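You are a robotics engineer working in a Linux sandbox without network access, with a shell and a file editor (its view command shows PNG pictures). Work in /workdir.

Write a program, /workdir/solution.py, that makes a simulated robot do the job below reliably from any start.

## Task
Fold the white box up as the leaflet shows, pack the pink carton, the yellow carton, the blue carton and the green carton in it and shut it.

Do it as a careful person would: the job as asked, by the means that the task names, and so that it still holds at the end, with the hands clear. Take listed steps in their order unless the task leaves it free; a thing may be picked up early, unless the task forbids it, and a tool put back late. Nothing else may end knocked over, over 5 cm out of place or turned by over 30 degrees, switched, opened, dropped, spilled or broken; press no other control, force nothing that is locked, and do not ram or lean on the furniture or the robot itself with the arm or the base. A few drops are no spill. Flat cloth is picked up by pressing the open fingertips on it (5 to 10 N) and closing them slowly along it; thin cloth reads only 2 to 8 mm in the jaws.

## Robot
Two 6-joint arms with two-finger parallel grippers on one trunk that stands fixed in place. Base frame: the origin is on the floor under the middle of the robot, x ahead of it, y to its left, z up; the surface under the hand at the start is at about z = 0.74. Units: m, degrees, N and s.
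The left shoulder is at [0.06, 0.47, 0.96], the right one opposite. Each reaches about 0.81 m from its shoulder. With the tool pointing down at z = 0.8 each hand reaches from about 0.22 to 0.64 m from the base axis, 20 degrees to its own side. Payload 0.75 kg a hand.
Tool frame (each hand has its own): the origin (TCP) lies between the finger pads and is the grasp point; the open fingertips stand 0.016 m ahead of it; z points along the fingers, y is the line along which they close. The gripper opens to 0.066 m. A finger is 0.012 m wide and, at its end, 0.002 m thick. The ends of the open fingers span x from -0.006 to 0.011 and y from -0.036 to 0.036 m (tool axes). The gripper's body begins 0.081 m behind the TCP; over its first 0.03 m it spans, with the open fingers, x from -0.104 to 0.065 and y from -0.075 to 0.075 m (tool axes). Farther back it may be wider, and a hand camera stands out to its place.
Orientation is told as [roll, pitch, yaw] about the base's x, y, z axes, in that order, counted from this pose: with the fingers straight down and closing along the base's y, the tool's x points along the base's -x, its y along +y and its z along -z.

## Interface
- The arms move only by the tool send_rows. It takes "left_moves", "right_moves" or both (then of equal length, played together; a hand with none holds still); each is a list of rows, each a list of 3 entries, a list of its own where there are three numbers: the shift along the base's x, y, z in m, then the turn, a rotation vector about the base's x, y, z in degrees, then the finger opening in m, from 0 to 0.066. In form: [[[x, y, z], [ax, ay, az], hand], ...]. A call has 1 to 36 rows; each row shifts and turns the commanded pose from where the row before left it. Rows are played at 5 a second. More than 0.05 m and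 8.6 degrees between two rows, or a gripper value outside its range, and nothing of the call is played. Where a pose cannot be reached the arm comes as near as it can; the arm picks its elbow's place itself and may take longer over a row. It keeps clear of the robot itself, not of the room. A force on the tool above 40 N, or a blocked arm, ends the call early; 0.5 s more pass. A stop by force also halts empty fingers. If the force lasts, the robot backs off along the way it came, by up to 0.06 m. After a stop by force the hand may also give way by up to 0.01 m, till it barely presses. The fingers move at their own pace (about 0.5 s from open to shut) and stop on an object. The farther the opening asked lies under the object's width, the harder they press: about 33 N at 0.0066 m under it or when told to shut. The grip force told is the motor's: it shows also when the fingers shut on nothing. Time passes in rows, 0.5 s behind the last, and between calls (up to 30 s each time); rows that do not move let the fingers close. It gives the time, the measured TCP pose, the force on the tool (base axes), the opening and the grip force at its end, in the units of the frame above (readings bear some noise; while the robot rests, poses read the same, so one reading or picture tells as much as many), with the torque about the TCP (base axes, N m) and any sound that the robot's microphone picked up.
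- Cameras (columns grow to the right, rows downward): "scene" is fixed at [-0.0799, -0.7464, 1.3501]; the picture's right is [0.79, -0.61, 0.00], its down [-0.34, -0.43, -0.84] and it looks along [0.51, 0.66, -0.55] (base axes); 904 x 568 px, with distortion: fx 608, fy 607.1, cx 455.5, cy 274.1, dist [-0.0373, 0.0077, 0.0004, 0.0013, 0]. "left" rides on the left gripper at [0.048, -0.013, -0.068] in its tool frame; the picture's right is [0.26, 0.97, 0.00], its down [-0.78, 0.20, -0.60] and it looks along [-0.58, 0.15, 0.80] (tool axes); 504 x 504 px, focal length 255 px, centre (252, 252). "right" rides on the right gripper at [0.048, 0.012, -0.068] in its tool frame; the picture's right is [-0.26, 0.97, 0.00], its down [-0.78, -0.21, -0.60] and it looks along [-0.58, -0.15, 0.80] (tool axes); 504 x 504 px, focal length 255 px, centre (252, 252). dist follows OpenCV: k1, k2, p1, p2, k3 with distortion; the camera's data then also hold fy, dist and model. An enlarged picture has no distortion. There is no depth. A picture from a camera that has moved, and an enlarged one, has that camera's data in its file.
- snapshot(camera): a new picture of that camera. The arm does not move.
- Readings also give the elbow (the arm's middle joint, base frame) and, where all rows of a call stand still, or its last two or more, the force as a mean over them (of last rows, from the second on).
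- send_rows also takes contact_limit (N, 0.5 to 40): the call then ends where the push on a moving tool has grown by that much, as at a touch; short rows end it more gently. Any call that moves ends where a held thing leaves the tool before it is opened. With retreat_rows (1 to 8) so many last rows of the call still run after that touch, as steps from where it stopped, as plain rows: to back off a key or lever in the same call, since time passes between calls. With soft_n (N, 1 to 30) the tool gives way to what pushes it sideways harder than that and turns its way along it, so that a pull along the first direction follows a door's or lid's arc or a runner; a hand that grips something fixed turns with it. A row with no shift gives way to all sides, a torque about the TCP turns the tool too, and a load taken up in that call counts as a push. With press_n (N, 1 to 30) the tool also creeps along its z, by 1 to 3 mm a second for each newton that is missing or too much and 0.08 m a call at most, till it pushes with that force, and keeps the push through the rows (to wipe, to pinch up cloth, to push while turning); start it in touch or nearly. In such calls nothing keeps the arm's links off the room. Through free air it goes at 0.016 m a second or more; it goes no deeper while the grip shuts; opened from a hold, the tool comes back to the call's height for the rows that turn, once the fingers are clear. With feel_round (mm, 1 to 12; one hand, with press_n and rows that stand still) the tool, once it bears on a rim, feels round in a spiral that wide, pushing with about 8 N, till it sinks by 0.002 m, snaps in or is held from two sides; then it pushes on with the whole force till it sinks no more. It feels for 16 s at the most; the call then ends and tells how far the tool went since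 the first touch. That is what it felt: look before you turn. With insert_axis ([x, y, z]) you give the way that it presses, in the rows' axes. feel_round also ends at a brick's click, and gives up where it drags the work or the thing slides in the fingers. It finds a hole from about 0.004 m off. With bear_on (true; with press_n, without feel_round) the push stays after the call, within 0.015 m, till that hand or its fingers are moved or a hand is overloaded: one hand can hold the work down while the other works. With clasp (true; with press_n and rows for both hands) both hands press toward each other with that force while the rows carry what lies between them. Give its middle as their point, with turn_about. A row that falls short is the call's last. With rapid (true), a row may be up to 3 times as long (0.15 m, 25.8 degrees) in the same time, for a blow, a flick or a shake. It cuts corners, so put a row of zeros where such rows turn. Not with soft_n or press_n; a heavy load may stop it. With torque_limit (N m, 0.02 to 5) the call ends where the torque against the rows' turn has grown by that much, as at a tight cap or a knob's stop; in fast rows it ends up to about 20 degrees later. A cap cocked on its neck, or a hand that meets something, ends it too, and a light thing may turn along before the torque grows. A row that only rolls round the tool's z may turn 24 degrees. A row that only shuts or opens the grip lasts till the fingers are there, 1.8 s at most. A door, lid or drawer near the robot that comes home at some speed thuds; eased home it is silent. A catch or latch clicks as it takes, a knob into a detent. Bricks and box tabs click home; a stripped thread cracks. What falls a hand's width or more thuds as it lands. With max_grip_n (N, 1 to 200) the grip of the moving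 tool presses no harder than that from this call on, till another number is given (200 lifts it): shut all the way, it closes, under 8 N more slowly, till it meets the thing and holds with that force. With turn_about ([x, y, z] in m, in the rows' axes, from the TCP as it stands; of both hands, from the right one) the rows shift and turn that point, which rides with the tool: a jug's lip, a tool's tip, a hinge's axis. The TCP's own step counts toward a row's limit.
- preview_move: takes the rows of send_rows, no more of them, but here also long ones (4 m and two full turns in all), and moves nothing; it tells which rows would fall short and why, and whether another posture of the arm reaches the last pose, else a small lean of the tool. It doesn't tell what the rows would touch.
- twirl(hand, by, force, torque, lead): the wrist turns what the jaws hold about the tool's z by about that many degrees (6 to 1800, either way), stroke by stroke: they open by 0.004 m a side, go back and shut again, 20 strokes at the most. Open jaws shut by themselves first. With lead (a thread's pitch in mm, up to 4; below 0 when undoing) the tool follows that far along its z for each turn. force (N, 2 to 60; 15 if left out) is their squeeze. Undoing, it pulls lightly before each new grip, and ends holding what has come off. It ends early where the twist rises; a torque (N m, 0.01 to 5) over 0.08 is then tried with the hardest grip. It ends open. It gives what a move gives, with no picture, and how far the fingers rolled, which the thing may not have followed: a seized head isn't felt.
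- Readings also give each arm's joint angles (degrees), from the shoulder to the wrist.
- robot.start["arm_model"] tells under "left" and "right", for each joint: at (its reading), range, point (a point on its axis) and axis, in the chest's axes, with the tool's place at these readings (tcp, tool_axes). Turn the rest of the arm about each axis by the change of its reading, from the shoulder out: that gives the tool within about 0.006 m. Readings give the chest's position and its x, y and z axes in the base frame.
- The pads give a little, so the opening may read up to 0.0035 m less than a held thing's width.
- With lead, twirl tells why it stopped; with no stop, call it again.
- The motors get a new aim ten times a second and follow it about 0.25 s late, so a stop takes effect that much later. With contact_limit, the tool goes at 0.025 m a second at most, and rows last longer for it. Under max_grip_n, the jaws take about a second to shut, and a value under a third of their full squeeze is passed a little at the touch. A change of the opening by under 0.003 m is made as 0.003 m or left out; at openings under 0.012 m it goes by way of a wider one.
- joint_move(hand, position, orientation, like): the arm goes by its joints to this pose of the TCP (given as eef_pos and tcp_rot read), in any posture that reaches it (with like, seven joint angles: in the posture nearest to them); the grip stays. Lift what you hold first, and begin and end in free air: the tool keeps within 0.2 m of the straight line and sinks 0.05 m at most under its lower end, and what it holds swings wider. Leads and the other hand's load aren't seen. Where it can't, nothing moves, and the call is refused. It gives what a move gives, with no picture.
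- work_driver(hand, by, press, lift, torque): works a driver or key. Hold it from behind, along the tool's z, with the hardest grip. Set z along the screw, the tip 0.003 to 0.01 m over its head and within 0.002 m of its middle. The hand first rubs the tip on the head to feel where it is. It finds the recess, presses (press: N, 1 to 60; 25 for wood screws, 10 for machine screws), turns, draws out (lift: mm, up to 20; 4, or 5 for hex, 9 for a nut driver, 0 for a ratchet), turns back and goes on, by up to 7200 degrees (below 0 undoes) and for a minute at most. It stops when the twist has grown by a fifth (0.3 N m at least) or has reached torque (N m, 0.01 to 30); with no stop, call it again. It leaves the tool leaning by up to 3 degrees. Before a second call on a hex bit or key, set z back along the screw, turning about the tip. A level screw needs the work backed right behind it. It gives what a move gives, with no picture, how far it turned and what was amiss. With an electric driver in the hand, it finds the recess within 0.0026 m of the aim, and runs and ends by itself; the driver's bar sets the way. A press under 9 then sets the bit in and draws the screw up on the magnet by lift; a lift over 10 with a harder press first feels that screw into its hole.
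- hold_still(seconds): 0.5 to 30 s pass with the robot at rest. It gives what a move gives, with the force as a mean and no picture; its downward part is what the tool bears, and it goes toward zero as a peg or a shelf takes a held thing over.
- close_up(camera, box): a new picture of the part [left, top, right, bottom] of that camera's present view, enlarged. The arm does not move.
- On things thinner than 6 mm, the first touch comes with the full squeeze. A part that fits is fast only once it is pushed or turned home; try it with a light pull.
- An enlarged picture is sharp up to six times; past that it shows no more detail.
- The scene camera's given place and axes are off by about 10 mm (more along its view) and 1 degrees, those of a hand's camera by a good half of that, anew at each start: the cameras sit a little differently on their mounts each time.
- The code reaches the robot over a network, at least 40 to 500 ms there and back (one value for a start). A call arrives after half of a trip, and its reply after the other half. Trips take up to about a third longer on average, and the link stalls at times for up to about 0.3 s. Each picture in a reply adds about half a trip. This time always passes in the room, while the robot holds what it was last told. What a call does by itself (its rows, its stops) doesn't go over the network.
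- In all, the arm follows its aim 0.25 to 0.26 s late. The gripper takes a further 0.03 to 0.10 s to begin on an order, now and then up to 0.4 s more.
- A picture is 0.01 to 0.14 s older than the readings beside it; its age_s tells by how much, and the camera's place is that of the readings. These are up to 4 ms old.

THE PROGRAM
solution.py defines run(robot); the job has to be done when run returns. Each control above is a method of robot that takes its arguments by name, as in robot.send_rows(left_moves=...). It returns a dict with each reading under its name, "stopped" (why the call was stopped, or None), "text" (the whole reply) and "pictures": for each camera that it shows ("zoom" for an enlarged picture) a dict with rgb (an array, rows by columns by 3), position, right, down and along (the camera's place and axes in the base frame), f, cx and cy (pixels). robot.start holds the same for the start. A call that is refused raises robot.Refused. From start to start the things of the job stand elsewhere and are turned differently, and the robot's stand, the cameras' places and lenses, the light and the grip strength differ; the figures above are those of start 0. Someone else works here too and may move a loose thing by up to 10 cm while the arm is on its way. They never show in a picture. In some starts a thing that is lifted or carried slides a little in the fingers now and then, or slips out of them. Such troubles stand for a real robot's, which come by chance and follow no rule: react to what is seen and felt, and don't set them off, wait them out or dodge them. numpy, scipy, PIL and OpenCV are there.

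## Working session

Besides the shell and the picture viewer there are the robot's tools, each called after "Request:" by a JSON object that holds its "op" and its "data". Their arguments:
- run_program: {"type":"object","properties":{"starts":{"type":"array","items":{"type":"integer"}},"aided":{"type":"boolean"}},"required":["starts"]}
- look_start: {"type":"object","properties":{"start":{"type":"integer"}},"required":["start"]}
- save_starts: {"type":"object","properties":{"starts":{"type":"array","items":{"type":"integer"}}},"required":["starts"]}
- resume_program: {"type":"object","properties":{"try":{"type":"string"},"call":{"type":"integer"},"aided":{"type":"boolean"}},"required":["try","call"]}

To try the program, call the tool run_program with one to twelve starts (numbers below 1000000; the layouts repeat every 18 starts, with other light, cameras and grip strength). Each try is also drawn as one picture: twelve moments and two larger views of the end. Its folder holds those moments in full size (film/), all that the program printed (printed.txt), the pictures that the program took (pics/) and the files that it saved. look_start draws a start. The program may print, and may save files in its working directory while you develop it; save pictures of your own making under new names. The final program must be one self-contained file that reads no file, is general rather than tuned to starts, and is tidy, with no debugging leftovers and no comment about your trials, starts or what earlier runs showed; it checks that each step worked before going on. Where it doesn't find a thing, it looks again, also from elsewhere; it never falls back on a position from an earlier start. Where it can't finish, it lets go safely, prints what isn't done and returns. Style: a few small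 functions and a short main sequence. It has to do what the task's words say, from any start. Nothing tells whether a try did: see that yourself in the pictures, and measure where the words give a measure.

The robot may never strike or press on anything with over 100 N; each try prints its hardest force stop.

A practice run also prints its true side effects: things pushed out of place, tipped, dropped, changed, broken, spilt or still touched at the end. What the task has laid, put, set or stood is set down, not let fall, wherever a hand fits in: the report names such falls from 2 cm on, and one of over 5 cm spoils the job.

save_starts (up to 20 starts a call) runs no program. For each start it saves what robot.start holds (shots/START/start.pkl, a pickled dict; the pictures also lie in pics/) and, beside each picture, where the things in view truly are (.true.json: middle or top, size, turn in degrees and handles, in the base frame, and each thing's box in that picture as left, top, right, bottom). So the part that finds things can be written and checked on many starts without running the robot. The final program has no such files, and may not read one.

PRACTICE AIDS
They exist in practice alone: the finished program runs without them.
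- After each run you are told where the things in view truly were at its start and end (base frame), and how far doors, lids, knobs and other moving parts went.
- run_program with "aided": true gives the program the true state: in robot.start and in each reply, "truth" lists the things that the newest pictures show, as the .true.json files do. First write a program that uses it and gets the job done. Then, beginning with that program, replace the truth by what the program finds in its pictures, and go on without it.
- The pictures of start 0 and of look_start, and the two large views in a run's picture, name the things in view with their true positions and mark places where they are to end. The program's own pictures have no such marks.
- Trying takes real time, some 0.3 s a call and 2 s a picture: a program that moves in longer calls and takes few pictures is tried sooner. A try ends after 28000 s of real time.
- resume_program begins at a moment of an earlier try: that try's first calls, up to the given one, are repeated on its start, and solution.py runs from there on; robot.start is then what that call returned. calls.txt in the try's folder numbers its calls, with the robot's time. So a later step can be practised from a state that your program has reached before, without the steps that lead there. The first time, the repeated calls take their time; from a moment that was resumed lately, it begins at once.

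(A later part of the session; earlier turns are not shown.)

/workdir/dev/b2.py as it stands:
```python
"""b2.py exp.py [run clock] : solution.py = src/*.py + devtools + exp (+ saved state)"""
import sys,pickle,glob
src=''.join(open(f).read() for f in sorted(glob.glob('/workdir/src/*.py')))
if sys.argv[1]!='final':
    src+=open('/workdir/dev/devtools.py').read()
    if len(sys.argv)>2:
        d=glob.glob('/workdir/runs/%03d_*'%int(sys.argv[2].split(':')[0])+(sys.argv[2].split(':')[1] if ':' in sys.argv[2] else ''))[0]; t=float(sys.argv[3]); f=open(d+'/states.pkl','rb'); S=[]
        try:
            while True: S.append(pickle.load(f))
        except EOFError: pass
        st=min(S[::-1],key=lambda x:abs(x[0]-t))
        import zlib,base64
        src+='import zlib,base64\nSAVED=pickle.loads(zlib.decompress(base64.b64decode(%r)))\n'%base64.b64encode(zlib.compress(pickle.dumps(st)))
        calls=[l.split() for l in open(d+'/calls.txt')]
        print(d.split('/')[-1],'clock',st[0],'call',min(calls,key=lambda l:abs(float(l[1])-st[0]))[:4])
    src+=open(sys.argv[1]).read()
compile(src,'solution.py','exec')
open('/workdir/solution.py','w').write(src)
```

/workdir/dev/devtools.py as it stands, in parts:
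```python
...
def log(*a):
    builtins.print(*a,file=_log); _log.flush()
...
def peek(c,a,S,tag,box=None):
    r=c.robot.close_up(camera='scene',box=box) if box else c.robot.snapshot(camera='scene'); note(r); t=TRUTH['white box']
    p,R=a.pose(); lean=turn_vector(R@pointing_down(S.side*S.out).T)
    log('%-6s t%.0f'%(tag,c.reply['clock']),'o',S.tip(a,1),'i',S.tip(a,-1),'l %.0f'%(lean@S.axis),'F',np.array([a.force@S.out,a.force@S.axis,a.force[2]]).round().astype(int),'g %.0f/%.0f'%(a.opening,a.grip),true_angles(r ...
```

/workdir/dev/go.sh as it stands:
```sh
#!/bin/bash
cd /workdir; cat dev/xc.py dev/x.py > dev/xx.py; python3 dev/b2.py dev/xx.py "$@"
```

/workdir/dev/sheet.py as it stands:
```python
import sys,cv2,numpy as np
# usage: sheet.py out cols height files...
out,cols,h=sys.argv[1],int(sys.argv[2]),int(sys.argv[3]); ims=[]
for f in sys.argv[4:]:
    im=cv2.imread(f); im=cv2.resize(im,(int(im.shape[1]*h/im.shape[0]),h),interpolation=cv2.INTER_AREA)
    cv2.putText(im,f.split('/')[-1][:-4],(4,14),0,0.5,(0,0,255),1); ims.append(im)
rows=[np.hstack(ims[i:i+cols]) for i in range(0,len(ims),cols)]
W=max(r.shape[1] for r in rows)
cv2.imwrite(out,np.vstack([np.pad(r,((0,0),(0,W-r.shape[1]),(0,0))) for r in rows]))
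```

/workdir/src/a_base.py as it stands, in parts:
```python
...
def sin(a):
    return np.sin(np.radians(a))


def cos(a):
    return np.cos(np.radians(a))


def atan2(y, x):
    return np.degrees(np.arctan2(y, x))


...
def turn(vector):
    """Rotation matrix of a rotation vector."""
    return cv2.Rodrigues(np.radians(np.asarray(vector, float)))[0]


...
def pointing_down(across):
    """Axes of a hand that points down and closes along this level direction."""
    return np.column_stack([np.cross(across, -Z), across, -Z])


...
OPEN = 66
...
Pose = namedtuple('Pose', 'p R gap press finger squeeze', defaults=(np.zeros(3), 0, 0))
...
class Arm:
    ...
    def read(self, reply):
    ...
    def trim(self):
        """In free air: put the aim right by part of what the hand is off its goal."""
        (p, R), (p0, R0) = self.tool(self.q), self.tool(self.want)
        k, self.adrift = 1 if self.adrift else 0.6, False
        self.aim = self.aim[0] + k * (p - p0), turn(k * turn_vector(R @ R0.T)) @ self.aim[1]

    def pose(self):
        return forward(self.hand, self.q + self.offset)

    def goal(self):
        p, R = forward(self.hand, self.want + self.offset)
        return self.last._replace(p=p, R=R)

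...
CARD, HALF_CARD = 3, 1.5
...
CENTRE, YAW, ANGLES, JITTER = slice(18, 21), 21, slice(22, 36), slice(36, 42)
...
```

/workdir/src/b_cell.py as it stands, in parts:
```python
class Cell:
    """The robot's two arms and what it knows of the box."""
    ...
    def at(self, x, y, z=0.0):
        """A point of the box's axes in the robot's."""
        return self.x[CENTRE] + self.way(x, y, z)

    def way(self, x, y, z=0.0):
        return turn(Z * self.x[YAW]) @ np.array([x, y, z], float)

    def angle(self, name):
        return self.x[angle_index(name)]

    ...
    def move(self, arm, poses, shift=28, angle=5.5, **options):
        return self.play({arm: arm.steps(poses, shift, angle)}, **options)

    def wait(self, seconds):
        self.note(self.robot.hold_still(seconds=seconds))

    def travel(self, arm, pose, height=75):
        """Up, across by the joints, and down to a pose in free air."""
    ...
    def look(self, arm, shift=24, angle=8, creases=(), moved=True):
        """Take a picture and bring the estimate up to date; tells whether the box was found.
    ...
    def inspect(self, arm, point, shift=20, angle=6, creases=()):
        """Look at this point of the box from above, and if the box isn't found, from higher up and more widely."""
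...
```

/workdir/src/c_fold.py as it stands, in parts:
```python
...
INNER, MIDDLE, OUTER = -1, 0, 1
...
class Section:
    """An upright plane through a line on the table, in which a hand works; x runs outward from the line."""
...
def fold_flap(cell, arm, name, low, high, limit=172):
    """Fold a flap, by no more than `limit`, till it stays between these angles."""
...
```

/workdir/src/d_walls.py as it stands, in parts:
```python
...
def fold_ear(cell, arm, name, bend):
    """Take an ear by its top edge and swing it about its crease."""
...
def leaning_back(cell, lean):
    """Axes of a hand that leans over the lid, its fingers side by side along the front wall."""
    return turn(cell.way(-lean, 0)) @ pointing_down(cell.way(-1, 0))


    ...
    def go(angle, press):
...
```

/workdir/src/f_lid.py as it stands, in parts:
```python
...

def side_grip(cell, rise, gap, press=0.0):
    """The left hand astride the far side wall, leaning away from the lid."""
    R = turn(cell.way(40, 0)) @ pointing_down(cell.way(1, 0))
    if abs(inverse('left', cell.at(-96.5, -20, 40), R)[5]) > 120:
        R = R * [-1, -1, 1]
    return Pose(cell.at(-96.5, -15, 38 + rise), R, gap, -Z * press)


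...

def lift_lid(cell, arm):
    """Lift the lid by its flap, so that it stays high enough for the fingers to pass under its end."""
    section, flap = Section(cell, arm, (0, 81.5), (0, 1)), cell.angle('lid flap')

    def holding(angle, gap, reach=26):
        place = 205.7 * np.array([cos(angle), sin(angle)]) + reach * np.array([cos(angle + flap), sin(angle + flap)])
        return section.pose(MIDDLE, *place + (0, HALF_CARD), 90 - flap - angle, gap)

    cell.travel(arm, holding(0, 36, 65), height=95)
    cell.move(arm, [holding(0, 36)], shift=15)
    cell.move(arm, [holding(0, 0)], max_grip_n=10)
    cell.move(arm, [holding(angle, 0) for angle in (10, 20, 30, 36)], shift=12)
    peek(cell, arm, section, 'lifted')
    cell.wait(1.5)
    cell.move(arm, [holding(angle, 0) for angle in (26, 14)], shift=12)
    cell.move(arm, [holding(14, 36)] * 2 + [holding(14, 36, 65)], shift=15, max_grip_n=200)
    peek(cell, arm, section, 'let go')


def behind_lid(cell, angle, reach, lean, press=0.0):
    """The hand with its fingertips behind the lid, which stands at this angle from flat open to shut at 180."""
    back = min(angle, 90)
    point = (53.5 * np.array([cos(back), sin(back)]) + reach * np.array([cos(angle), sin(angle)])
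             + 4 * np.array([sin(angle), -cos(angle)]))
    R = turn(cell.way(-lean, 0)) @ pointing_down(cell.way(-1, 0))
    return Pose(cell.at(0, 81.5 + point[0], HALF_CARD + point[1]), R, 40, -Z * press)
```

Request:
{"op": "resume_program", "data": {"try": "065_start15", "call": 767, "aided": true}}

```text
start 15: the program ran to its end; ended at 1338 s after 83 calls; force stops 0; side effects: none; picture: runs/068_start15/film.png
truly, at the start (base frame, m): white box middle [0.394, -0.181, 0.741], turned -177.0 degrees; pink carton middle [0.581, 0.222, 0.76], turned 115.0 degrees; white box inside top [0.394, -0.183, 0.743], turned -177.0 degrees; yellow carton middle [0.499, 0.244, 0.76], turned 105.0 degrees; blue carton middle [0.454, 0.173, 0.76], turned 108.0 degrees; green carton middle [0.372, 0.195, 0.76], turned 118.0 degrees; order board middle [0.486, 0.212, 0.744], turned 111.0 degrees; white box inner wall middle [0.385, -0.014, 0.741], turned to -0.0 degrees (shut 90.0, open 0.0); white box right front ear middle [0.266, -0.08, 0.741], turned to -0.0 degrees (shut 90.0, open 0.0); white box wall top middle [0.387, -0.043, 0.741], turned to -0.0 degrees (shut 90.0, open 0.0); white box front wall middle [0.388, -0.073, 0.741], turned to -0.0 degrees (shut 90.0, open 0.0); white box right side middle [0.271, -0.187, 0.741], turned to 0.0 degrees (shut 90.0, open 0.0); white box right back ear middle [0.277, -0.294, 0.741], turned to 0.0 degrees (shut 90.0, open 0.0); white box left front ear middle [0.511, -0.067, 0.741], turned to -0.0 degrees (shut 90.0, open 0.0); white box back wall middle [0.399, -0.289, 0.741], turned to -0.0 degrees (shut 90.0, open 0.0); white box left side middle [0.517, -0.175, 0.741], turned to 0.0 degrees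 (shut 90.0, open 0.0)
truly, at the end (base frame, m): white box middle [0.347, -0.062, 0.741], turned 179.0 degrees; pink carton middle [0.581, 0.222, 0.76], turned 115.0 degrees; white box inside top [0.347, -0.064, 0.743], turned 179.0 degrees; yellow carton middle [0.499, 0.244, 0.76], turned 105.0 degrees; blue carton middle [0.454, 0.173, 0.76], turned 108.0 degrees; green carton middle [0.372, 0.195, 0.76], turned 118.0 degrees; order board middle [0.486, 0.212, 0.744], turned 111.0 degrees; white box left front ear middle [0.416, 0.015, 0.768], turned to 89.6 degrees (shut 90.0, open 0.0); white box wall top middle [0.349, 0.016, 0.795], turned to 88.1 degrees (shut 90.0, open 0.0); white box front wall middle [0.349, 0.02, 0.768], turned to 89.5 degrees (shut 90.0, open 0.0); white box inner wall middle [0.348, 0.013, 0.769], turned to 91.1 degrees (shut 90.0, open 0.0); white box right lid wing middle [0.256, -0.272, 0.779], turned to 100.6 degrees (shut 90.0, open 0.0); white box lid flap middle [0.344, -0.341, 0.789], turned to 102.0 degrees (shut 90.0, open 0.0); white box lid middle [0.345, -0.272, 0.758], turned to -0.2 degrees (shut 90.0, open 0.0); white box left lid wing middle [0.434, -0.274, 0.779], turned to 97.5 degrees (shut 90.0, open 0.0); white box right back ear middle [0.279, -0.14, 0.768], turned to 88.9 degrees (shut 90.0, open 0.0)
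truly, parts that move: white box inner wall turns from 90 (shut) to 0 (open) degrees: -0 at the start, -0 to 91.1 on the way, 91.1 at the end; white box right front ear turns from 90 (shut) to 0 (open) degrees: -0 at the start, -0 to -0 on the way, -0 at the end; white box wall top turns from 90 (shut) to 0 (open) degrees: -0 at the start, -0 to 88.1 on the way, 88.1 at the end; white box front wall turns from 90 (shut) to 0 (open) degrees: -0 at the start, -0 to 89.5 on the way, 89.5 at the end; white box right side turns from 90 (shut) to 0 (open) degrees: 0 at the start, 0 to 90.5 on the way, 90.4 at the end; white box right back ear turns from 90 (shut) to 0 (open) degrees: 0 at the start, 0 to 153.6 on the way, 88.9 at the end; white box left front ear turns from 90 (shut) to 0 (open) degrees: -0 at the start, -0 to 89.6 on the way, 89.6 at the end; white box back wall turns from 90 (shut) to 0 (open) degrees: -0 at the start, -0.2 to 7.6 on the way, 7.6 at the end
```

```bash
cd /workdir; python3 dev/lg.py - | cut -c1-170 | head -50
```

```text
068_start15
look1 l t1212 ok 184/202 [341 -60 739 179] e [-0.6 1.] -0 fw=89/90 iw=91/91 lbe=69/68 lf=103/? lfe=90/? llw=98/? ls=90/89 rbe=71/71 rfe=90/? rlw=101/101 rs=91/90 wt=88/88
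[-0.9 2.2 9.2]
left back ear t1227 err [-5.3 0.5 -2.1] [0.1 0.4 2.1] F [-5.2 -4.6 -1.] g 3.9/12 lbe=151 llw=98 [0.344, -0.061, 0.742] 180.0
look2 r t1237 ok 132/148 [342 -61 739 179] e [-0.1 0.9] -0 lbe=89/88
right back ear t1248 err [3.2 -2.1 -0.2] [0.3 0. -2.8] F [3. 2.6 -3.4] g 3.1/12 rbe=154 rs=89 [0.343, -0.062, 0.742] 180.0
look3 r t1259 ok 260/305 [343 -62 739 180] e [-0. 0.7] 0 rbe=90/89
look4 l t1271 ok 257/286 [344 -62 739 179] e [1. 0.1] -1 lf=102/102 lfe=90/90
hold t1277 o [4. 38.9] i [6. 39.] l -62 F [-1 1 4] g 2/17 [347 -62 742] 179.0
lifted t1286 o [148.7 139.1] i [147.2 137.4] l -48 F [4 -3 0] g 2/12 l=14 lf=98 [347 -63 742] 180.0
let go t1292 o [189. 118.] i [156.3 102.3] l -26 F [1 1 -2] g 36/0 l=-2 lf=100 [347 -63 741] 180.0
a8 t1298 o [189.5 22.] i [190.1 21.9] l 31 F [2 1 1] g 39/1 l=-3 lf=135 [347 -62 741] 179.0
a25 t1300 o [171.6 78.] i [172.3 77.9] l 32 F [-1 0 -2] g 39/0 l=-0 lf=102 [347 -62 741] 179.0
a45 t1302 o [133.9 129.6] i [134.4 129.7] l 33 F [0 0 -2] g 39/0 [347 -62 741] 179.0
a65 t1304 o [77.6 158.8] i [78.2 158.9] l 38 F [-1 1 -2] g 39/0 [347 -62 741] 179.0
a80 t1306 o [31.5 156.9] i [32. 157.2] l 43 F [1 -2 0] g 39/0 bw=8 [347 -62 741] 179.0
a90 t1307 o [4. 154.] i [4.6 154.1] l 43 F [1 -1 1] g 39/0 [347 -62 741] 179.0
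a105 t1309 o [-20.4 147.6] i [-19.9 147.7] l 44 F [1 -2 1] g 39/0 rs=90 [347 -62 741] 179.0
a120 t1310 o [-42.4 138.] i [-41.8 138.1] l 40 F [1 -2 0] g 39/0 [347 -62 741] 179.0
a135 t1315 o [-59.7 121.4] i [-59. 121.5] l 36 F [2 -2 0] g 39/0 [347 -62 741] 179.0
a150 t1316 o [-73.1 103.5] i [-72.5 103.5] l 32 F [1 -2 0] g 39/0 [347 -62 741] 179.0
a160 t1317 o [-79.6 91.1] i [-78.9 91.] l 28 F [2 -1 1] g 39/0 [347 -62 741] 179.0
a168 t1319 o [-86.2 79.9] i [-85.6 79.9] l 24 F [2 -1 0] g 39/0 [347 -62 741] 179.0
a175 t1320 o [-95.1 69.] i [-94.2 69.] l 24 F [2 -3 1] g 39/0 [347 -62 741] 179.0
a180 t1321 o [-106.2 61.1] i [-105.4 61.1] l 24 F [2 -1 1] g 39/0 [347 -62 741] 179.0
p5 t1322 o [-124.3 57.8] i [-123.8 57.7] l 24 F [2 -2 0] g 39/0 [347 -62 741] 179.0
p12 t1324 o [-122.8 54.5] i [-122.2 54.1] l 23 F [2 -2 1] g 39/0 [347 -62 741] 179.0
off t1332 o [69.5 220.] i [69.8 219.9] l 0 F [-1 3 0] g 66/0 [347 -62 741] 179.0
later t1338 o [70.6 220.1] i [70.9 220.] l 0 F [-1 2 0] g 66/0 [347 -62 741] 179.0
```

```bash
cd /workdir && python3 - <<'E'
s=open('src/f_lid.py').read()
s=s.replace("90 - flap - angle, gap)","90 - flap - min(angle * 1.1, angle * 0.6 + 15), gap)")
s=s.replace("(10, 20, 30, 36)","(10, 20, 30, 45)").replace("(26, 14)","(30, 14)")
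s=s.replace("place = 205.7 *","place = 205 *")
open('src/f_lid.py','w').write(s)
E
cat > dev/x.py <<'E'
def run(robot):
    c=Cell(robot); a=c.right; l=c.left; S=Section(c,a,(0,81.5),(0,1)); B=[330,150,630,370]
    lift_lid(c,a)
    start=behind_lid(c,3,180,40)
    c.travel(a,start,height=140)
    for ang,reach,lean in ((3,135,40),(25,135,40),(45,130,42),(65,120,48),(80,105,55),(90,100,55),(105,95,55),(120,92,50)):
        c.move(a,[behind_lid(c,ang,reach,lean)],shift=12); peek(c,a,S,'a%d'%ang)
    c.move(l,[side_grip(c,0,30)]*2+[side_grip(c,0,30)._replace(p=c.at(-96.5,-75,105)),side_grip(c,0,30)._replace(p=c.at(-96.5,-200,150))],max_grip_n=200)
    for ang,reach,lean in ((135,88,45),(150,85,40),(160,85,35),(168,88,30),(175,95,30),(180,105,30)):
        c.move(a,[behind_lid(c,ang,reach,lean)],shift=8); peek(c,a,S,'a%d'%ang)
    for p in (5,12):
        c.move(a,[behind_lid(c,180,110,30,p)],shift=8); peek(c,a,S,'p%d'%p)
    c.wait(3)
    c.move(a,[behind_lid(c,180,110,30)._replace(p=c.at(0,-28,z)) for z in (65,130)],shift=10); c.travel(a,Pose(c.at(100,150,220),pointing_down(X),OPEN),height=200); peek(c,a,S,'off',B)
    c.wait(5); peek(c,a,S,'later')
E
dev/go.sh 68 1277; grep -n " 127[67]\." runs/068_start15/calls.txt | head -4
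```

```text
068_start15 clock 1276.9 call ['800', '1276.9', 's', 'send_rows']
799:799 1276.1 s send_rows
800:800 1276.9 s send_rows
801:801 1277.0 s snapshot
```

Request:
{"op": "resume_program", "data": {"try": "068_start15", "call": 801, "aided": true}}

```text
start 15: the program ran to its end; ended at 1340 s after 50 calls; force stops 0; side effects: none; picture: runs/069_start15/film.png
truly, at the start (base frame, m): white box middle [0.394, -0.181, 0.741], turned -177.0 degrees; pink carton middle [0.581, 0.222, 0.76], turned 115.0 degrees; white box inside top [0.394, -0.183, 0.743], turned -177.0 degrees; yellow carton middle [0.499, 0.244, 0.76], turned 105.0 degrees; blue carton middle [0.454, 0.173, 0.76], turned 108.0 degrees; green carton middle [0.372, 0.195, 0.76], turned 118.0 degrees; order board middle [0.486, 0.212, 0.744], turned 111.0 degrees; white box inner wall middle [0.385, -0.014, 0.741], turned to -0.0 degrees (shut 90.0, open 0.0); white box right front ear middle [0.266, -0.08, 0.741], turned to -0.0 degrees (shut 90.0, open 0.0); white box wall top middle [0.387, -0.043, 0.741], turned to -0.0 degrees (shut 90.0, open 0.0); white box front wall middle [0.388, -0.073, 0.741], turned to -0.0 degrees (shut 90.0, open 0.0); white box right side middle [0.271, -0.187, 0.741], turned to 0.0 degrees (shut 90.0, open 0.0); white box right back ear middle [0.277, -0.294, 0.741], turned to 0.0 degrees (shut 90.0, open 0.0); white box left front ear middle [0.511, -0.067, 0.741], turned to -0.0 degrees (shut 90.0, open 0.0); white box back wall middle [0.399, -0.289, 0.741], turned to -0.0 degrees (shut 90.0, open 0.0); white box left side middle [0.517, -0.175, 0.741], turned to 0.0 degrees (shut 90.0, open 0.0)
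truly, at the end (base frame, m): white box middle [0.332, 0.059, 0.741], turned 179.0 degrees; pink carton middle [0.587, 0.237, 0.76], turned 104.0 degrees; white box inside top [0.332, 0.057, 0.743], turned 179.0 degrees; yellow carton middle [0.512, 0.274, 0.76], turned 94.0 degrees; blue carton middle [0.454, 0.213, 0.76], turned 97.0 degrees; green carton middle [0.378, 0.25, 0.76], turned 107.0 degrees; white box lid flap middle [0.328, -0.16, 0.89], turned to 101.3 degrees (shut 90.0, open 0.0); white box wall top middle [0.333, 0.137, 0.795], turned to 88.1 degrees (shut 90.0, open 0.0); white box left side middle [0.429, 0.057, 0.768], turned to 89.3 degrees (shut 90.0, open 0.0); white box right lid wing middle [0.241, -0.109, 0.842], turned to 100.4 degrees (shut 90.0, open 0.0); white box front wall middle [0.333, 0.141, 0.768], turned to 89.5 degrees (shut 90.0, open 0.0); white box inner wall middle [0.333, 0.133, 0.769], turned to 91.2 degrees (shut 90.0, open 0.0); order board middle [0.493, 0.246, 0.744], turned 100.0 degrees; white box lid middle [0.329, -0.122, 0.825], turned to 7.2 degrees (shut 90.0, open 0.0); white box left back ear middle [0.398, -0.022, 0.768], turned to 87.6 degrees (shut 90.0, open 0.0); white box left lid wing middle [0.419, -0.112, 0.842], turned to 97.5 degrees (shut 90.0, open 0.0)
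truly, parts that move: white box inner wall turns from 90 (shut) to 0 (open) degrees: -0 at the start, -0 to 91.2 on the way, 91.2 at the end; white box right front ear turns from 90 (shut) to 0 (open) degrees: -0 at the start, -0 to -0 on the way, -0 at the end; white box wall top turns from 90 (shut) to 0 (open) degrees: -0 at the start, -0 to 88.1 on the way, 88.1 at the end; white box front wall turns from 90 (shut) to 0 (open) degrees: -0 at the start, -0 to 89.5 on the way, 89.5 at the end; white box right side turns from 90 (shut) to 0 (open) degrees: 0 at the start, 0 to 90.5 on the way, 90.4 at the end; white box right back ear turns from 90 (shut) to 0 (open) degrees: 0 at the start, 0 to 153.6 on the way, 89 at the end; white box left front ear turns from 90 (shut) to 0 (open) degrees: -0 at the start, -0 to -0 on the way, -0 at the end; white box back wall turns from 90 (shut) to 0 (open) degrees: -0 at the start, -0.2 to 90.5 on the way, 62.5 at the end
```

```bash
cd /workdir; python3 dev/lg.py - | cut -c1-170 | head -50;  python3 dev/sheet.py pics/s.png 4 330 runs/069_start15/film/{08,09,10}*.png runs/069_start15/pics/*zoom*.png
```

```text
069_start15
lifted t1287 o [126. 160.5] i [124.6 158.6] l -53 F [5 -2 0] g 2/12 bw=34 fw=90 iw=91 lbe=88 llw=98 ls=89 l=15 lf=96 rlw=101 wt=88 [347 -62 742] 180.0
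let go t1294 o [188. 118.4] i [155.6 102.1] l -27 F [0 0 -2] g 36/0 bw=10 l=-1 lf=101 [348 -62 741] 179.0
a3 t1301 o [188.7 4.9] i [188.8 4.8] l 31 F [1 0 0] g 39/0 [348 -62 741] 179.0
a25 t1303 o [173.1 76.8] i [173.1 76.9] l 31 F [0 0 -3] g 39/0 bw=25 l=5 [348 -62 742] 179.0
a45 t1305 o [134.2 128.4] i [134.2 128.5] l 33 F [0 0 -2] g 39/0 bw=39 l=10 [348 -62 742] 179.0
a65 t1307 o [78.9 158.5] i [79. 158.8] l 38 F [1 0 -2] g 39/0 bw=56 l=12 [348 -62 742] 179.0
a80 t1309 o [32.1 157.2] i [32.1 157.4] l 43 F [2 -2 1] g 39/0 bw=72 l=11 rbe=89 [348 -62 742] 179.0
a90 t1310 o [4.7 153.5] i [4.8 153.7] l 43 F [2 -1 0] g 39/0 bw=83 lbe=89 [348 -62 741] 179.0
a105 t1312 o [-19.5 146.9] i [-19.3 147.1] l 43 F [2 -2 1] g 39/0 bw=90 l=12 rbe=90 [348 -62 741] 179.0
a120 t1313 o [-41.5 139.] i [-41.3 139.3] l 40 F [3 -2 1] g 39/0 l=26 [348 -62 741] 179.0
a135 t1317 o [-59.4 121.2] i [-59.5 121.3] l 35 F [1 -2 0] g 39/0 bw=74 l=12 rbe=89 rs=90 [345 3 755] 177.0
a150 t1319 o [-72. 103.7] i [-71.6 103.8] l 32 F [3 -1 0] g 39/0 bw=76 l=10 [344 5 768] 177.0
a160 t1320 o [-78.1 91.6] i [-77.7 91.8] l 28 F [4 -2 1] g 39/0 bw=90 [345 4 762] 177.0
a168 t1321 o [-86. 79.2] i [-85.9 79.2] l 24 F [2 -2 0] g 39/0 bw=69 [337 37 756] 179.0
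a175 t1322 o [-93.5 68.5] i [-93. 68.5] l 24 F [5 -2 1] g 39/0 bw=82 [336 37 750] 178.0
a180 t1324 o [-105.1 60.4] i [-105. 60.5] l 24 F [2 -2 1] g 39/0 bw=74 l=11 [332 59 747] 178.0
p5 t1324 o [-106.7 57.2] i [-106.6 57.] l 23 F [4 -2 0] g 39/0 bw=77 [332 59 745] 179.0
p12 t1326 o [-106.8 55.6] i [-106.8 55.4] l 23 F [2 -1 2] g 39/0 [332 59 744] 179.0
off t1334 o [68.3 219.6] i [67.5 219.9] l 0 F [-3 1 0] g 66/0 lbe=88 l=7 [332 59 741] 179.0
later t1340 o [69.4 219.3] i [68.6 219.6] l 0 F [-3 0 0] g 66/0 [332 59 741] 179.0
```

```bash
cd /workdir
python3 - <<'E'
s=open('src/f_lid.py').read()
a=s.index('def side_grip'); b=s.index('def lift_lid')
s=s[:a]+'''def pin_wall_top(cell, arm):
    """Hold the box down by its front wall, with the fingertips out of the lid's way."""
    section = Section(cell, arm, (0, -81.5), (0, -1), 1)
    cell.travel(arm, section.pose(MIDDLE, 30, 130, 35, OPEN), height=110)
    cell.look(arm, 12, 4)
    section = Section(cell, arm, (0, -81.5), (0, -1), 1)
    cell.move(arm, [section.pose(MIDDLE, -1.5, z, 35, 0) for z in (85, 64)], max_grip_n=200)
    arm.trim()
    cell.move(arm, [section.pose(MIDDLE, -1.5, 57, 35, 0, press) for press in (2, 20)])
    peek(cell, arm, section, 'pin')


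'''+s[b:]
open('src/f_lid.py','w').write(s)
E
cat > dev/x.py <<'E'
def run(robot):
    c=Cell(robot); a=c.right; l=c.left; S=Section(c,a,(0,81.5),(0,1)); B=[330,150,630,370]
    c.travel(a,Pose(c.at(0,250,130),pointing_down(X),OPEN))
    c.move(l,[l.goal()._replace(p=c.at(0,-85,90),press=np.zeros(3))])
    pin_wall_top(c,l)
    lift_lid(c,a)
    start=behind_lid(c,4,180,40)
    c.travel(a,start,height=140)
    c.move(a,[behind_lid(c,*k) for k in ((4,135,40),(25,135,40),(45,130,42),(65,120,48),(80,105,55),(90,100,55))],shift=14); peek(c,a,S,'up')
    for ang,reach,lean in ((120,92,50),(135,88,45),(150,85,40),(160,85,35),(168,88,30),(175,92,30),(180,92,30)):
        c.move(a,[behind_lid(c,ang,reach,lean)],shift=8); peek(c,a,S,'a%d'%ang)
    for p in (5,12):
        c.move(a,[behind_lid(c,180,92,30,p)],shift=8); peek(c,a,S,'p%d'%p)
    c.wait(3)
    c.move(a,[behind_lid(c,180,92,30)._replace(p=c.at(0,-10,z)) for z in (65,130)],shift=10); c.travel(a,Pose(c.at(100,150,220),pointing_down(X),OPEN),height=200); peek(c,a,S,'off',B)
    c.wait(5); peek(c,a,S,'later')
E
dev/go.sh 68 1259; grep -n " 125[89]\." runs/068_start15/calls.txt | head -4
```

```text
068_start15 clock 1258.9 call ['791', '1258.9', 's', 'send_rows']
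791:791 1258.9 s send_rows
792:792 1259.0 s snapshot
```

Request:
{"op": "resume_program", "data": {"try": "068_start15", "call": 792, "aided": true}}

```text
start 15: the program ran to its end; ended at 1330 s after 44 calls; force stops 0; side effects: toy box roll is still touched; picture: runs/070_start15/film.png
truly, at the start (base frame, m): white box middle [0.394, -0.181, 0.741], turned -177.0 degrees; pink carton middle [0.581, 0.222, 0.76], turned 115.0 degrees; white box inside top [0.394, -0.183, 0.743], turned -177.0 degrees; yellow carton middle [0.499, 0.244, 0.76], turned 105.0 degrees; blue carton middle [0.454, 0.173, 0.76], turned 108.0 degrees; green carton middle [0.372, 0.195, 0.76], turned 118.0 degrees; order board middle [0.486, 0.212, 0.744], turned 111.0 degrees; white box inner wall middle [0.385, -0.014, 0.741], turned to -0.0 degrees (shut 90.0, open 0.0); white box right front ear middle [0.266, -0.08, 0.741], turned to -0.0 degrees (shut 90.0, open 0.0); white box wall top middle [0.387, -0.043, 0.741], turned to -0.0 degrees (shut 90.0, open 0.0); white box front wall middle [0.388, -0.073, 0.741], turned to -0.0 degrees (shut 90.0, open 0.0); white box right side middle [0.271, -0.187, 0.741], turned to 0.0 degrees (shut 90.0, open 0.0); white box right back ear middle [0.277, -0.294, 0.741], turned to 0.0 degrees (shut 90.0, open 0.0); white box left front ear middle [0.511, -0.067, 0.741], turned to -0.0 degrees (shut 90.0, open 0.0); white box back wall middle [0.399, -0.289, 0.741], turned to -0.0 degrees (shut 90.0, open 0.0); white box left side middle [0.517, -0.175, 0.741], turned to 0.0 degrees (shut 90.0, open 0.0)
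truly, at the end (base frame, m): white box middle [0.344, -0.063, 0.741], turned -180.0 degrees; pink carton middle [0.581, 0.222, 0.76], turned 115.0 degrees; white box inside top [0.344, -0.065, 0.743], turned -180.0 degrees; yellow carton middle [0.499, 0.244, 0.76], turned 105.0 degrees; blue carton middle [0.454, 0.173, 0.76], turned 108.0 degrees; green carton middle [0.372, 0.195, 0.76], turned 118.0 degrees; white box wall top middle [0.344, 0.015, 0.795], turned to 88.0 degrees (shut 90.0, open 0.0); white box front wall middle [0.344, 0.018, 0.768], turned to 89.5 degrees (shut 90.0, open 0.0); white box inner wall middle [0.344, 0.011, 0.769], turned to 91.2 degrees (shut 90.0, open 0.0); white box right side middle [0.247, -0.064, 0.768], turned to 90.4 degrees (shut 90.0, open 0.0); white box left side middle [0.441, -0.063, 0.768], turned to 89.5 degrees (shut 90.0, open 0.0); white box right lid wing middle [0.256, -0.14, 0.855], turned to 100.5 degrees (shut 90.0, open 0.0); white box lid flap middle [0.344, -0.122, 0.921], turned to 101.5 degrees (shut 90.0, open 0.0); white box lid middle [0.344, -0.161, 0.857], turned to 54.0 degrees (shut 90.0, open 0.0); white box right back ear middle [0.277, -0.142, 0.768], turned to 89.0 degrees (shut 90.0, open 0.0); white box left back ear middle [0.411, -0.143, 0.768], turned to 87.6 degrees (shut 90.0, open 0.0)
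truly, parts that move: white box inner wall turns from 90 (shut) to 0 (open) degrees: -0 at the start, -0 to 91.2 on the way, 91.2 at the end; white box right front ear turns from 90 (shut) to 0 (open) degrees: -0 at the start, -0 to -0 on the way, -0 at the end; white box wall top turns from 90 (shut) to 0 (open) degrees: -0 at the start, -0 to 88.1 on the way, 88 at the end; white box front wall turns from 90 (shut) to 0 (open) degrees: -0 at the start, -0 to 90.5 on the way, 89.5 at the end; white box right side turns from 90 (shut) to 0 (open) degrees: 0 at the start, 0 to 90.5 on the way, 90.4 at the end; white box right back ear turns from 90 (shut) to 0 (open) degrees: 0 at the start, 0 to 153.6 on the way, 89 at the end; white box left front ear turns from 90 (shut) to 0 (open) degrees: -0 at the start, -0 to -0 on the way, -0 at the end; white box back wall turns from 90 (shut) to 0 (open) degrees: -0 at the start, -0.2 to 90.5 on the way, 82.6 at the end
```

```bash
cd /workdir; python3 dev/lg.py - | cut -c1-170 | head -50;  python3 dev/sheet.py pics/s.png 4 330 runs/070_start15/film/{08,09,10}*.png runs/070_start15/pics/*zoom*.png
```

```text
070_start15
look1 l t1270 ok 115/130 [341 -62 739 179] e [-1.2 0.6] -1 fw=90/90 iw=91/91 lbe=88/? lf=101/102 lfe=90/? llw=98/98 ls=90/89 rbe=90/? rfe=91/? rlw=100/101 rs=90/90 wt=89/
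pin t1273 o [-0.1 54.4] i [-0.1 54.4] l 35 F [2 1 16] g 0/22 rbe=89 [343 -63 742] 180.0
lifted t1285 o [126.2 160.2] i [124.8 158.4] l -53 F [6 -3 0] g 2/12 bw=34 l=14 lf=96 [344 -63 742] -180.0
let go t1292 o [185.9 116.4] i [153.4 100.3] l -26 F [-1 1 -1] g 36/0 bw=11 l=-0 lf=102 [344 -63 741] -180.0
up t1303 o [3.6 155.8] i [3.8 155.9] l 43 F [2 -2 2] g 39/0 bw=84 l=10 [344 -63 742] -180.0
a120 t1305 o [-42.8 136.9] i [-42.2 136.9] l 40 F [3 -2 0] g 39/0 bw=90 fw=90 lbe=90 l=28 rbe=90 [344 -63 743] -180.0
a135 t1307 o [-60. 121.1] i [-59.4 121.3] l 36 F [3 -2 1] g 39/0 fw=90 l=43 [344 -63 742] -180.0
a150 t1308 o [-73.6 104.5] i [-72.9 104.6] l 32 F [1 -1 1] g 39/0 l=57 [344 -63 741] -180.0
a160 t1309 o [-80.7 90.9] i [-80. 91.2] l 29 F [2 -2 2] g 39/0 l=67 [344 -63 741] -180.0
a168 t1311 o [-87.3 79.9] i [-86.7 80.1] l 24 F [2 -1 1] g 39/0 l=76 [344 -63 741] -180.0
a175 t1312 o [-94.5 68.3] i [-93.9 68.7] l 25 F [2 -1 2] g 39/0 l=84 [344 -63 741] -180.0
a180 t1313 o [-95.4 59.6] i [-94.9 60.] l 25 F [3 -1 2] g 39/0 l=89 [344 -63 741] -180.0
p5 t1314 o [-95.7 58.4] i [-95.3 58.6] l 24 F [1 -1 3] g 39/0 [344 -63 741] -180.0
p12 t1315 o [-94.6 56.2] i [-94.1 56.2] l 24 F [1 -1 2] g 39/0 l=92 [344 -63 741] -180.0
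off t1324 o [65.9 219.9] i [65.8 220.2] l 0 F [-1 1 0] g 66/0 lbe=88 l=54 rbe=89 [344 -63 741] -180.0
later t1329 o [66.5 219.6] i [66.4 219.9] l 0 F [-1 2 -1] g 66/0 [344 -63 741] -180.0
```

```bash
cd /workdir
python3 - <<'E'
s=open('src/f_lid.py').read()
s=s[:s.index('def pin_wall_top')]+'''LID_HINGE, LID = np.array([0, 55.0]), 152.2


def heading(angle):
    return np.array([cos(angle), sin(angle)])


def on_wall_top(cell, rise, press=0.0):
    """The left hand's open fingertips on the front wall, the hand leaning out of the lid's way."""
    R = turn(cell.way(45, 0)) @ pointing_down(cell.way(1, 0))
    return Pose(cell.at(58, -76.5, 60.5 + rise), R, 44, -Z * press)


def pin_wall_top(cell, arm):
    cell.travel(arm, on_wall_top(cell, 70)._replace(p=cell.at(40, -130, 130), gap=OPEN), height=110)
    cell.look(arm, 12, 4)
    cell.move(arm, [on_wall_top(cell, rise) for rise in (30, 7)])
    arm.trim()
    cell.move(arm, [on_wall_top(cell, 0, press) for press in (2, 20)])
    log('pin', arm.force, arm.pose()[0] - on_wall_top(cell, 0).p)


def lift_lid(cell, arm):
    """Lift the lid by its flap, so that it stays high enough for the fingers to pass under its end."""
    section, flap = Section(cell, arm, (0, 81.5), (0, 1)), cell.angle('lid flap')

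    def holding(angle, gap, reach=26):
        place = 205 * heading(angle) + reach * heading(angle * 1.1 + flap)
        return section.pose(MIDDLE, *place + (0, HALF_CARD), 90 - flap - angle * 1.1, gap)

    cell.travel(arm, holding(0, 36, 65), height=95)
    cell.move(arm, [holding(0, 36)], shift=15)
    cell.move(arm, [holding(0, 0)], max_grip_n=10)
    cell.move(arm, [holding(angle, 0) for angle in range(10, 51, 10)], shift=14)
    peek(cell, arm, section, 'lifted')
    cell.wait(1)
    cell.move(arm, [holding(angle, 0) for angle in (40, 30, 18)], shift=14)
    cell.move(arm, [holding(18, 36)] * 2 + [holding(18, 36, 65)], shift=15, max_grip_n=200)
    peek(cell, arm, section, 'let go')


def raise_lid(cell, arm):
    """Push the lid and the back wall upright from behind, with the fingers shut."""
    def behind(angle, reach, lean):
        y, z = reach * heading(angle) + 4 * heading(angle - 90)
        return Pose(cell.at(-45, 81.5 + y, HALF_CARD + z), leaning_back(cell, lean), 0)

    cell.travel(arm, behind(4, 245, 40), height=140)
    cell.move(arm, [behind(*pose) for pose in ((4, 188, 40), (25, 188, 40), (45, 183, 42), (65, 174, 48),
                                               (80, 162, 55), (90, 160, 55))], shift=14)


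def on_lid(slope, reach):
    """A point of the lid's outer face, in the section through its crease."""
    return LID_HINGE + reach * heading(slope) + HALF_CARD * heading(slope + 90)


def tuck_flap(cell, arm):
    """Lower the lid under one fingertip, while the other bends the flap in, till its edge is behind the front wall."""
    section, free = Section(cell, arm, (-45, 81.5), (0, -1), 1), cell.angle('lid flap')

    def pushing(slope, lean, gap):
        return section.pose(INNER, *on_lid(slope, 110), lean, gap)

    def hooking(slope, flap, reach):
        inner = on_lid(slope, reach)
        across = LID_HINGE + LID * heading(slope) + 26 * heading(slope - flap) + HALF_CARD * heading(slope - flap + 90) - inner
        return section.pose(INNER, *inner, atan2(-across[1], across[0]), min(OPEN, np.linalg.norm(across)))

    cell.move(arm, [pushing(90, -55, 0), pushing(75, -55, 0), pushing(60, -55, 0), pushing(45, -52, 0)], shift=12)
    peek(cell, arm, section, 's45')
    cell.move(arm, [pushing(45, -52, OPEN)], shift=4, max_grip_n=200)
    peek(cell, arm, section, 'open')
    for pose in ((42, free - 15, 110), (38, free + 5, 110), (35, 92, 106), (32, 106, 100), (24, 106, 97), (18, 106, 97), (12, 103, 97)):
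        cell.move(arm, [hooking(*pose)], shift=5, angle=4)
        peek(cell, arm, section, 'h%d/%d' % pose[:2])
    cell.move(arm, [section.pose(INNER, *on_lid(12, 97), 5, OPEN), section.pose(INNER, *on_lid(12, 97), -15, OPEN)], shift=5)
    peek(cell, arm, section, 'unhook')
    return section
'''
open('src/f_lid.py','w').write(s)
s=open('src/c_fold.py').read()
s+='''

def carry(cell, arm, centre, yaw):
    """Slide the box to another place by its front wall."""
    def holding(rise, gap):
        return Pose(cell.at(40, -78, 36 + rise), pointing_down(cell.way(0, -1)), gap)

    cell.travel(arm, holding(45, 36), height=90)
    cell.move(arm, [holding(0, 36)], shift=15)
    cell.move(arm, [holding(0, 0)], max_grip_n=25)
    cell.x[CENTRE][:2], cell.x[YAW] = centre, yaw
    cell.move(arm, [holding(0, 0)], shift=12, angle=3)
    cell.move(arm, [holding(0, 36)] * 2 + [holding(45, 36)], max_grip_n=200)
    cell.inspect(arm, (0, 60))
'''
open('src/c_fold.py','w').write(s)
E
cat > dev/x.py <<'E'
def close(c):
    a=c.right; l=c.left; B=[330,150,630,370]
    lift_lid(c,a); raise_lid(c,a); S=tuck_flap(c,a)
    c.move(l,[on_wall_top(c,0),on_wall_top(c,15),on_wall_top(c,0)._replace(p=c.at(58,-200,150))]); peek(c,a,S,'left off')
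    for s in (6,2,-1):
        c.move(a,[S.pose(INNER,*on_lid(s,97),-15,OPEN)],shift=5); peek(c,a,S,'s%d'%s)
    c.wait(3)
    c.move(a,[S.pose(INNER,97,z,-15,OPEN) for z in (65,130)],shift=10); c.travel(a,Pose(c.at(100,150,220),pointing_down(X),OPEN),height=200); peek(c,a,S,'off',B)
    for t in (5,20): c.wait(t); peek(c,a,S,'later')
def run(robot):
    c=Cell(robot); a=c.right; l=c.left
    fold_flap(c,a,'lid flap',64,76)
    carry(c,a,(365,-115),188)
    fold_flap(c,a,'right lid wing',93,103)
    carry(c,a,(340,-120),180)
    pin_wall_top(c,l)
    for n in ('left back ear','right back ear'): fold_ear(c,a,n,162)
    close(c)
E
dev/go.sh 62 842
```

```text
062_start15 clock 842.3 call ['533', '842.3', 's', 'send_rows']
```

Request:
{"op": "resume_program", "data": {"try": "062_start15", "call": 534, "aided": true}}

```text
start 15: the program crashed; ended at 864 s after 13 calls; force stops 0; side effects: none; picture: runs/071_start15/film.png
truly, at the start (base frame, m): white box middle [0.394, -0.181, 0.741], turned -177.0 degrees; pink carton middle [0.581, 0.222, 0.76], turned 115.0 degrees; white box inside top [0.394, -0.183, 0.743], turned -177.0 degrees; yellow carton middle [0.499, 0.244, 0.76], turned 105.0 degrees; blue carton middle [0.454, 0.173, 0.76], turned 108.0 degrees; green carton middle [0.372, 0.195, 0.76], turned 118.0 degrees; order board middle [0.486, 0.212, 0.744], turned 111.0 degrees; white box inner wall middle [0.385, -0.014, 0.741], turned to -0.0 degrees (shut 90.0, open 0.0); white box right front ear middle [0.266, -0.08, 0.741], turned to -0.0 degrees (shut 90.0, open 0.0); white box wall top middle [0.387, -0.043, 0.741], turned to -0.0 degrees (shut 90.0, open 0.0); white box front wall middle [0.388, -0.073, 0.741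], turned to -0.0 degrees (shut 90.0, open 0.0); white box right side middle [0.271, -0.187, 0.741], turned to 0.0 degrees (shut 90.0, open 0.0); white box right back ear middle [0.277, -0.294, 0.741], turned to 0.0 degrees (shut 90.0, open 0.0); white box left front ear middle [0.511, -0.067, 0.741], turned to -0.0 degrees (shut 90.0, open 0.0); white box back wall middle [0.399, -0.289, 0.741], turned to -0.0 degrees (shut 90.0, open 0.0); white box left side middle [0.517, -0.175, 0.741], turned to 0.0 degrees (shut 90.0, open 0.0)
truly, at the end (base frame, m): white box middle [0.276, -0.109, 0.742], turned 177.0 degrees; pink carton middle [0.581, 0.222, 0.76], turned 115.0 degrees; white box inside top [0.276, -0.11, 0.743], turned 177.0 degrees; yellow carton middle [0.499, 0.244, 0.76], turned 105.0 degrees; blue carton middle [0.454, 0.173, 0.76], turned 108.0 degrees; green carton middle [0.372, 0.195, 0.76], turned 118.0 degrees; white box right back ear middle [0.203, -0.193, 0.768], turned to 71.5 degrees (shut 90.0, open 0.0); white box lid middle [0.266, -0.32, 0.741], turned to 0.0 degrees (shut 90.0, open 0.0); white box left back ear middle [0.341, -0.201, 0.768], turned to 68.5 degrees (shut 90.0, open 0.0); white box back wall middle [0.271, -0.217, 0.742], turned to -0.0 degrees (shut 90.0, open 0.0); white box left lid wing middle [0.355, -0.327, 0.762], turned to 97.8 degrees (shut 90.0, open 0.0); white box right side middle [0.179, -0.104, 0.768], turned to 90.3 degrees (shut 90.0, open 0.0); white box lid flap middle [0.262, -0.417, 0.749], turned to 19.0 degrees (shut 90.0, open 0.0); order board middle [0.486, 0.212, 0.744], turned 111.0 degrees; white box left side middle [0.372, -0.113, 0.768], turned to 89.2 degrees (shut 90.0, open 0.0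); white box wall top middle [0.279, -0.03, 0.795], turned to 88.3 degrees (shut 90.0, open 0.0)
truly, parts that move: white box inner wall turns from 90 (shut) to 0 (open) degrees: -0 at the start, -0 to 90.9 on the way, 90.9 at the end; white box right front ear turns from 90 (shut) to 0 (open) degrees: -0 at the start, -0 to -0 on the way, -0 at the end; white box wall top turns from 90 (shut) to 0 (open) degrees: -0 at the start, -0 to 88.3 on the way, 88.3 at the end; white box front wall turns from 90 (shut) to 0 (open) degrees: -0 at the start, -0 to 89.5 on the way, 89.5 at the end; white box right side turns from 90 (shut) to 0 (open) degrees: 0 at the start, 0 to 90.3 on the way, 90.3 at the end; white box right back ear turns from 90 (shut) to 0 (open) degrees: 0 at the start, 0 to 71.6 on the way, 71.5 at the end; white box left front ear turns from 90 (shut) to 0 (open) degrees: -0 at the start, -0 to -0 on the way, -0 at the end; white box back wall turns from 90 (shut) to 0 (open) degrees: -0 at the start, -0 to -0 on the way, -0 at the end
Traceback (most recent call last):
  File "solution.py", line 1174, in run
    fold_flap(c,a,'lid flap',64,76)
    ~~~~~~~~~^^^^^^^^^^^^^^^^^^^^^^
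  File "solution.py", line 824, in fold_flap
    peel(cell, arm, name)
    ~~~~^^^^^^^^^^^^^^^^^
  File "solution.py", line 789, in peel
    let_go(cell, section, name, press, angle - 8, 60)
    ~~~~~~^^^^^^^^^^^^^^^^^^^^^^^^^^^^^^^^^^^^^^^^^^^
  File "solution.py", line 748, in let_go
    cell.inspect(arm, np.array(point) * 0.55, creases=[(name, max(low, 0), high)])
    ~~~~~~~~~~~~^^^^^^^^^^^^^^^^^^^^^^^^^^^^^^^^^^^^^^^^^^^^^^^^^^^^^^^^^^^^^^^^^^
  File "solution.py", line 650, in inspect
    raise Failed('the box is lost from sight')
<run_path>.Failed: the box is lost from sight
```

```bash
cd /workdir; python3 dev/lg.py - | cut -c1-130 | head -64
```

```text
071_start15
look1 r t848 ok 48/53 [273 -113 738 177] e [-1.7 0.8] 1 fw=89/90 iw=91/? lbe=68/? lfe=90/? llw=97/98 ls=88/89 rbe=74/72 rfe=90/? r
P14 t850 o [47.9 0.7] i [-18. 3.6] l 2.6 F [1 -4 31] g 65.9/0 0.1
peel t854 o [16. 37.8] i [-17.5 5.1] l -44.4 F [1 -2 2] g 46.8/0 19.0
look2 r t862 FAIL 64/115 [272 -118 738 178] e [-3.8 -9.5] 1 iw=91/91 lbe=68/68 lf=-3/19 rbe=68/72 rs=84/?
look3 r t864 FAIL 43/153 [243 -156 738 179] e [-32.7 -47.5] 2 lf=15/19 rbe=74/72 rs=88/90 wt=88/88
  File "solution.py", line 650, in inspect
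    raise Failed('the box is lost from sight')
<run_path>.Failed: the box is lost from sight
```

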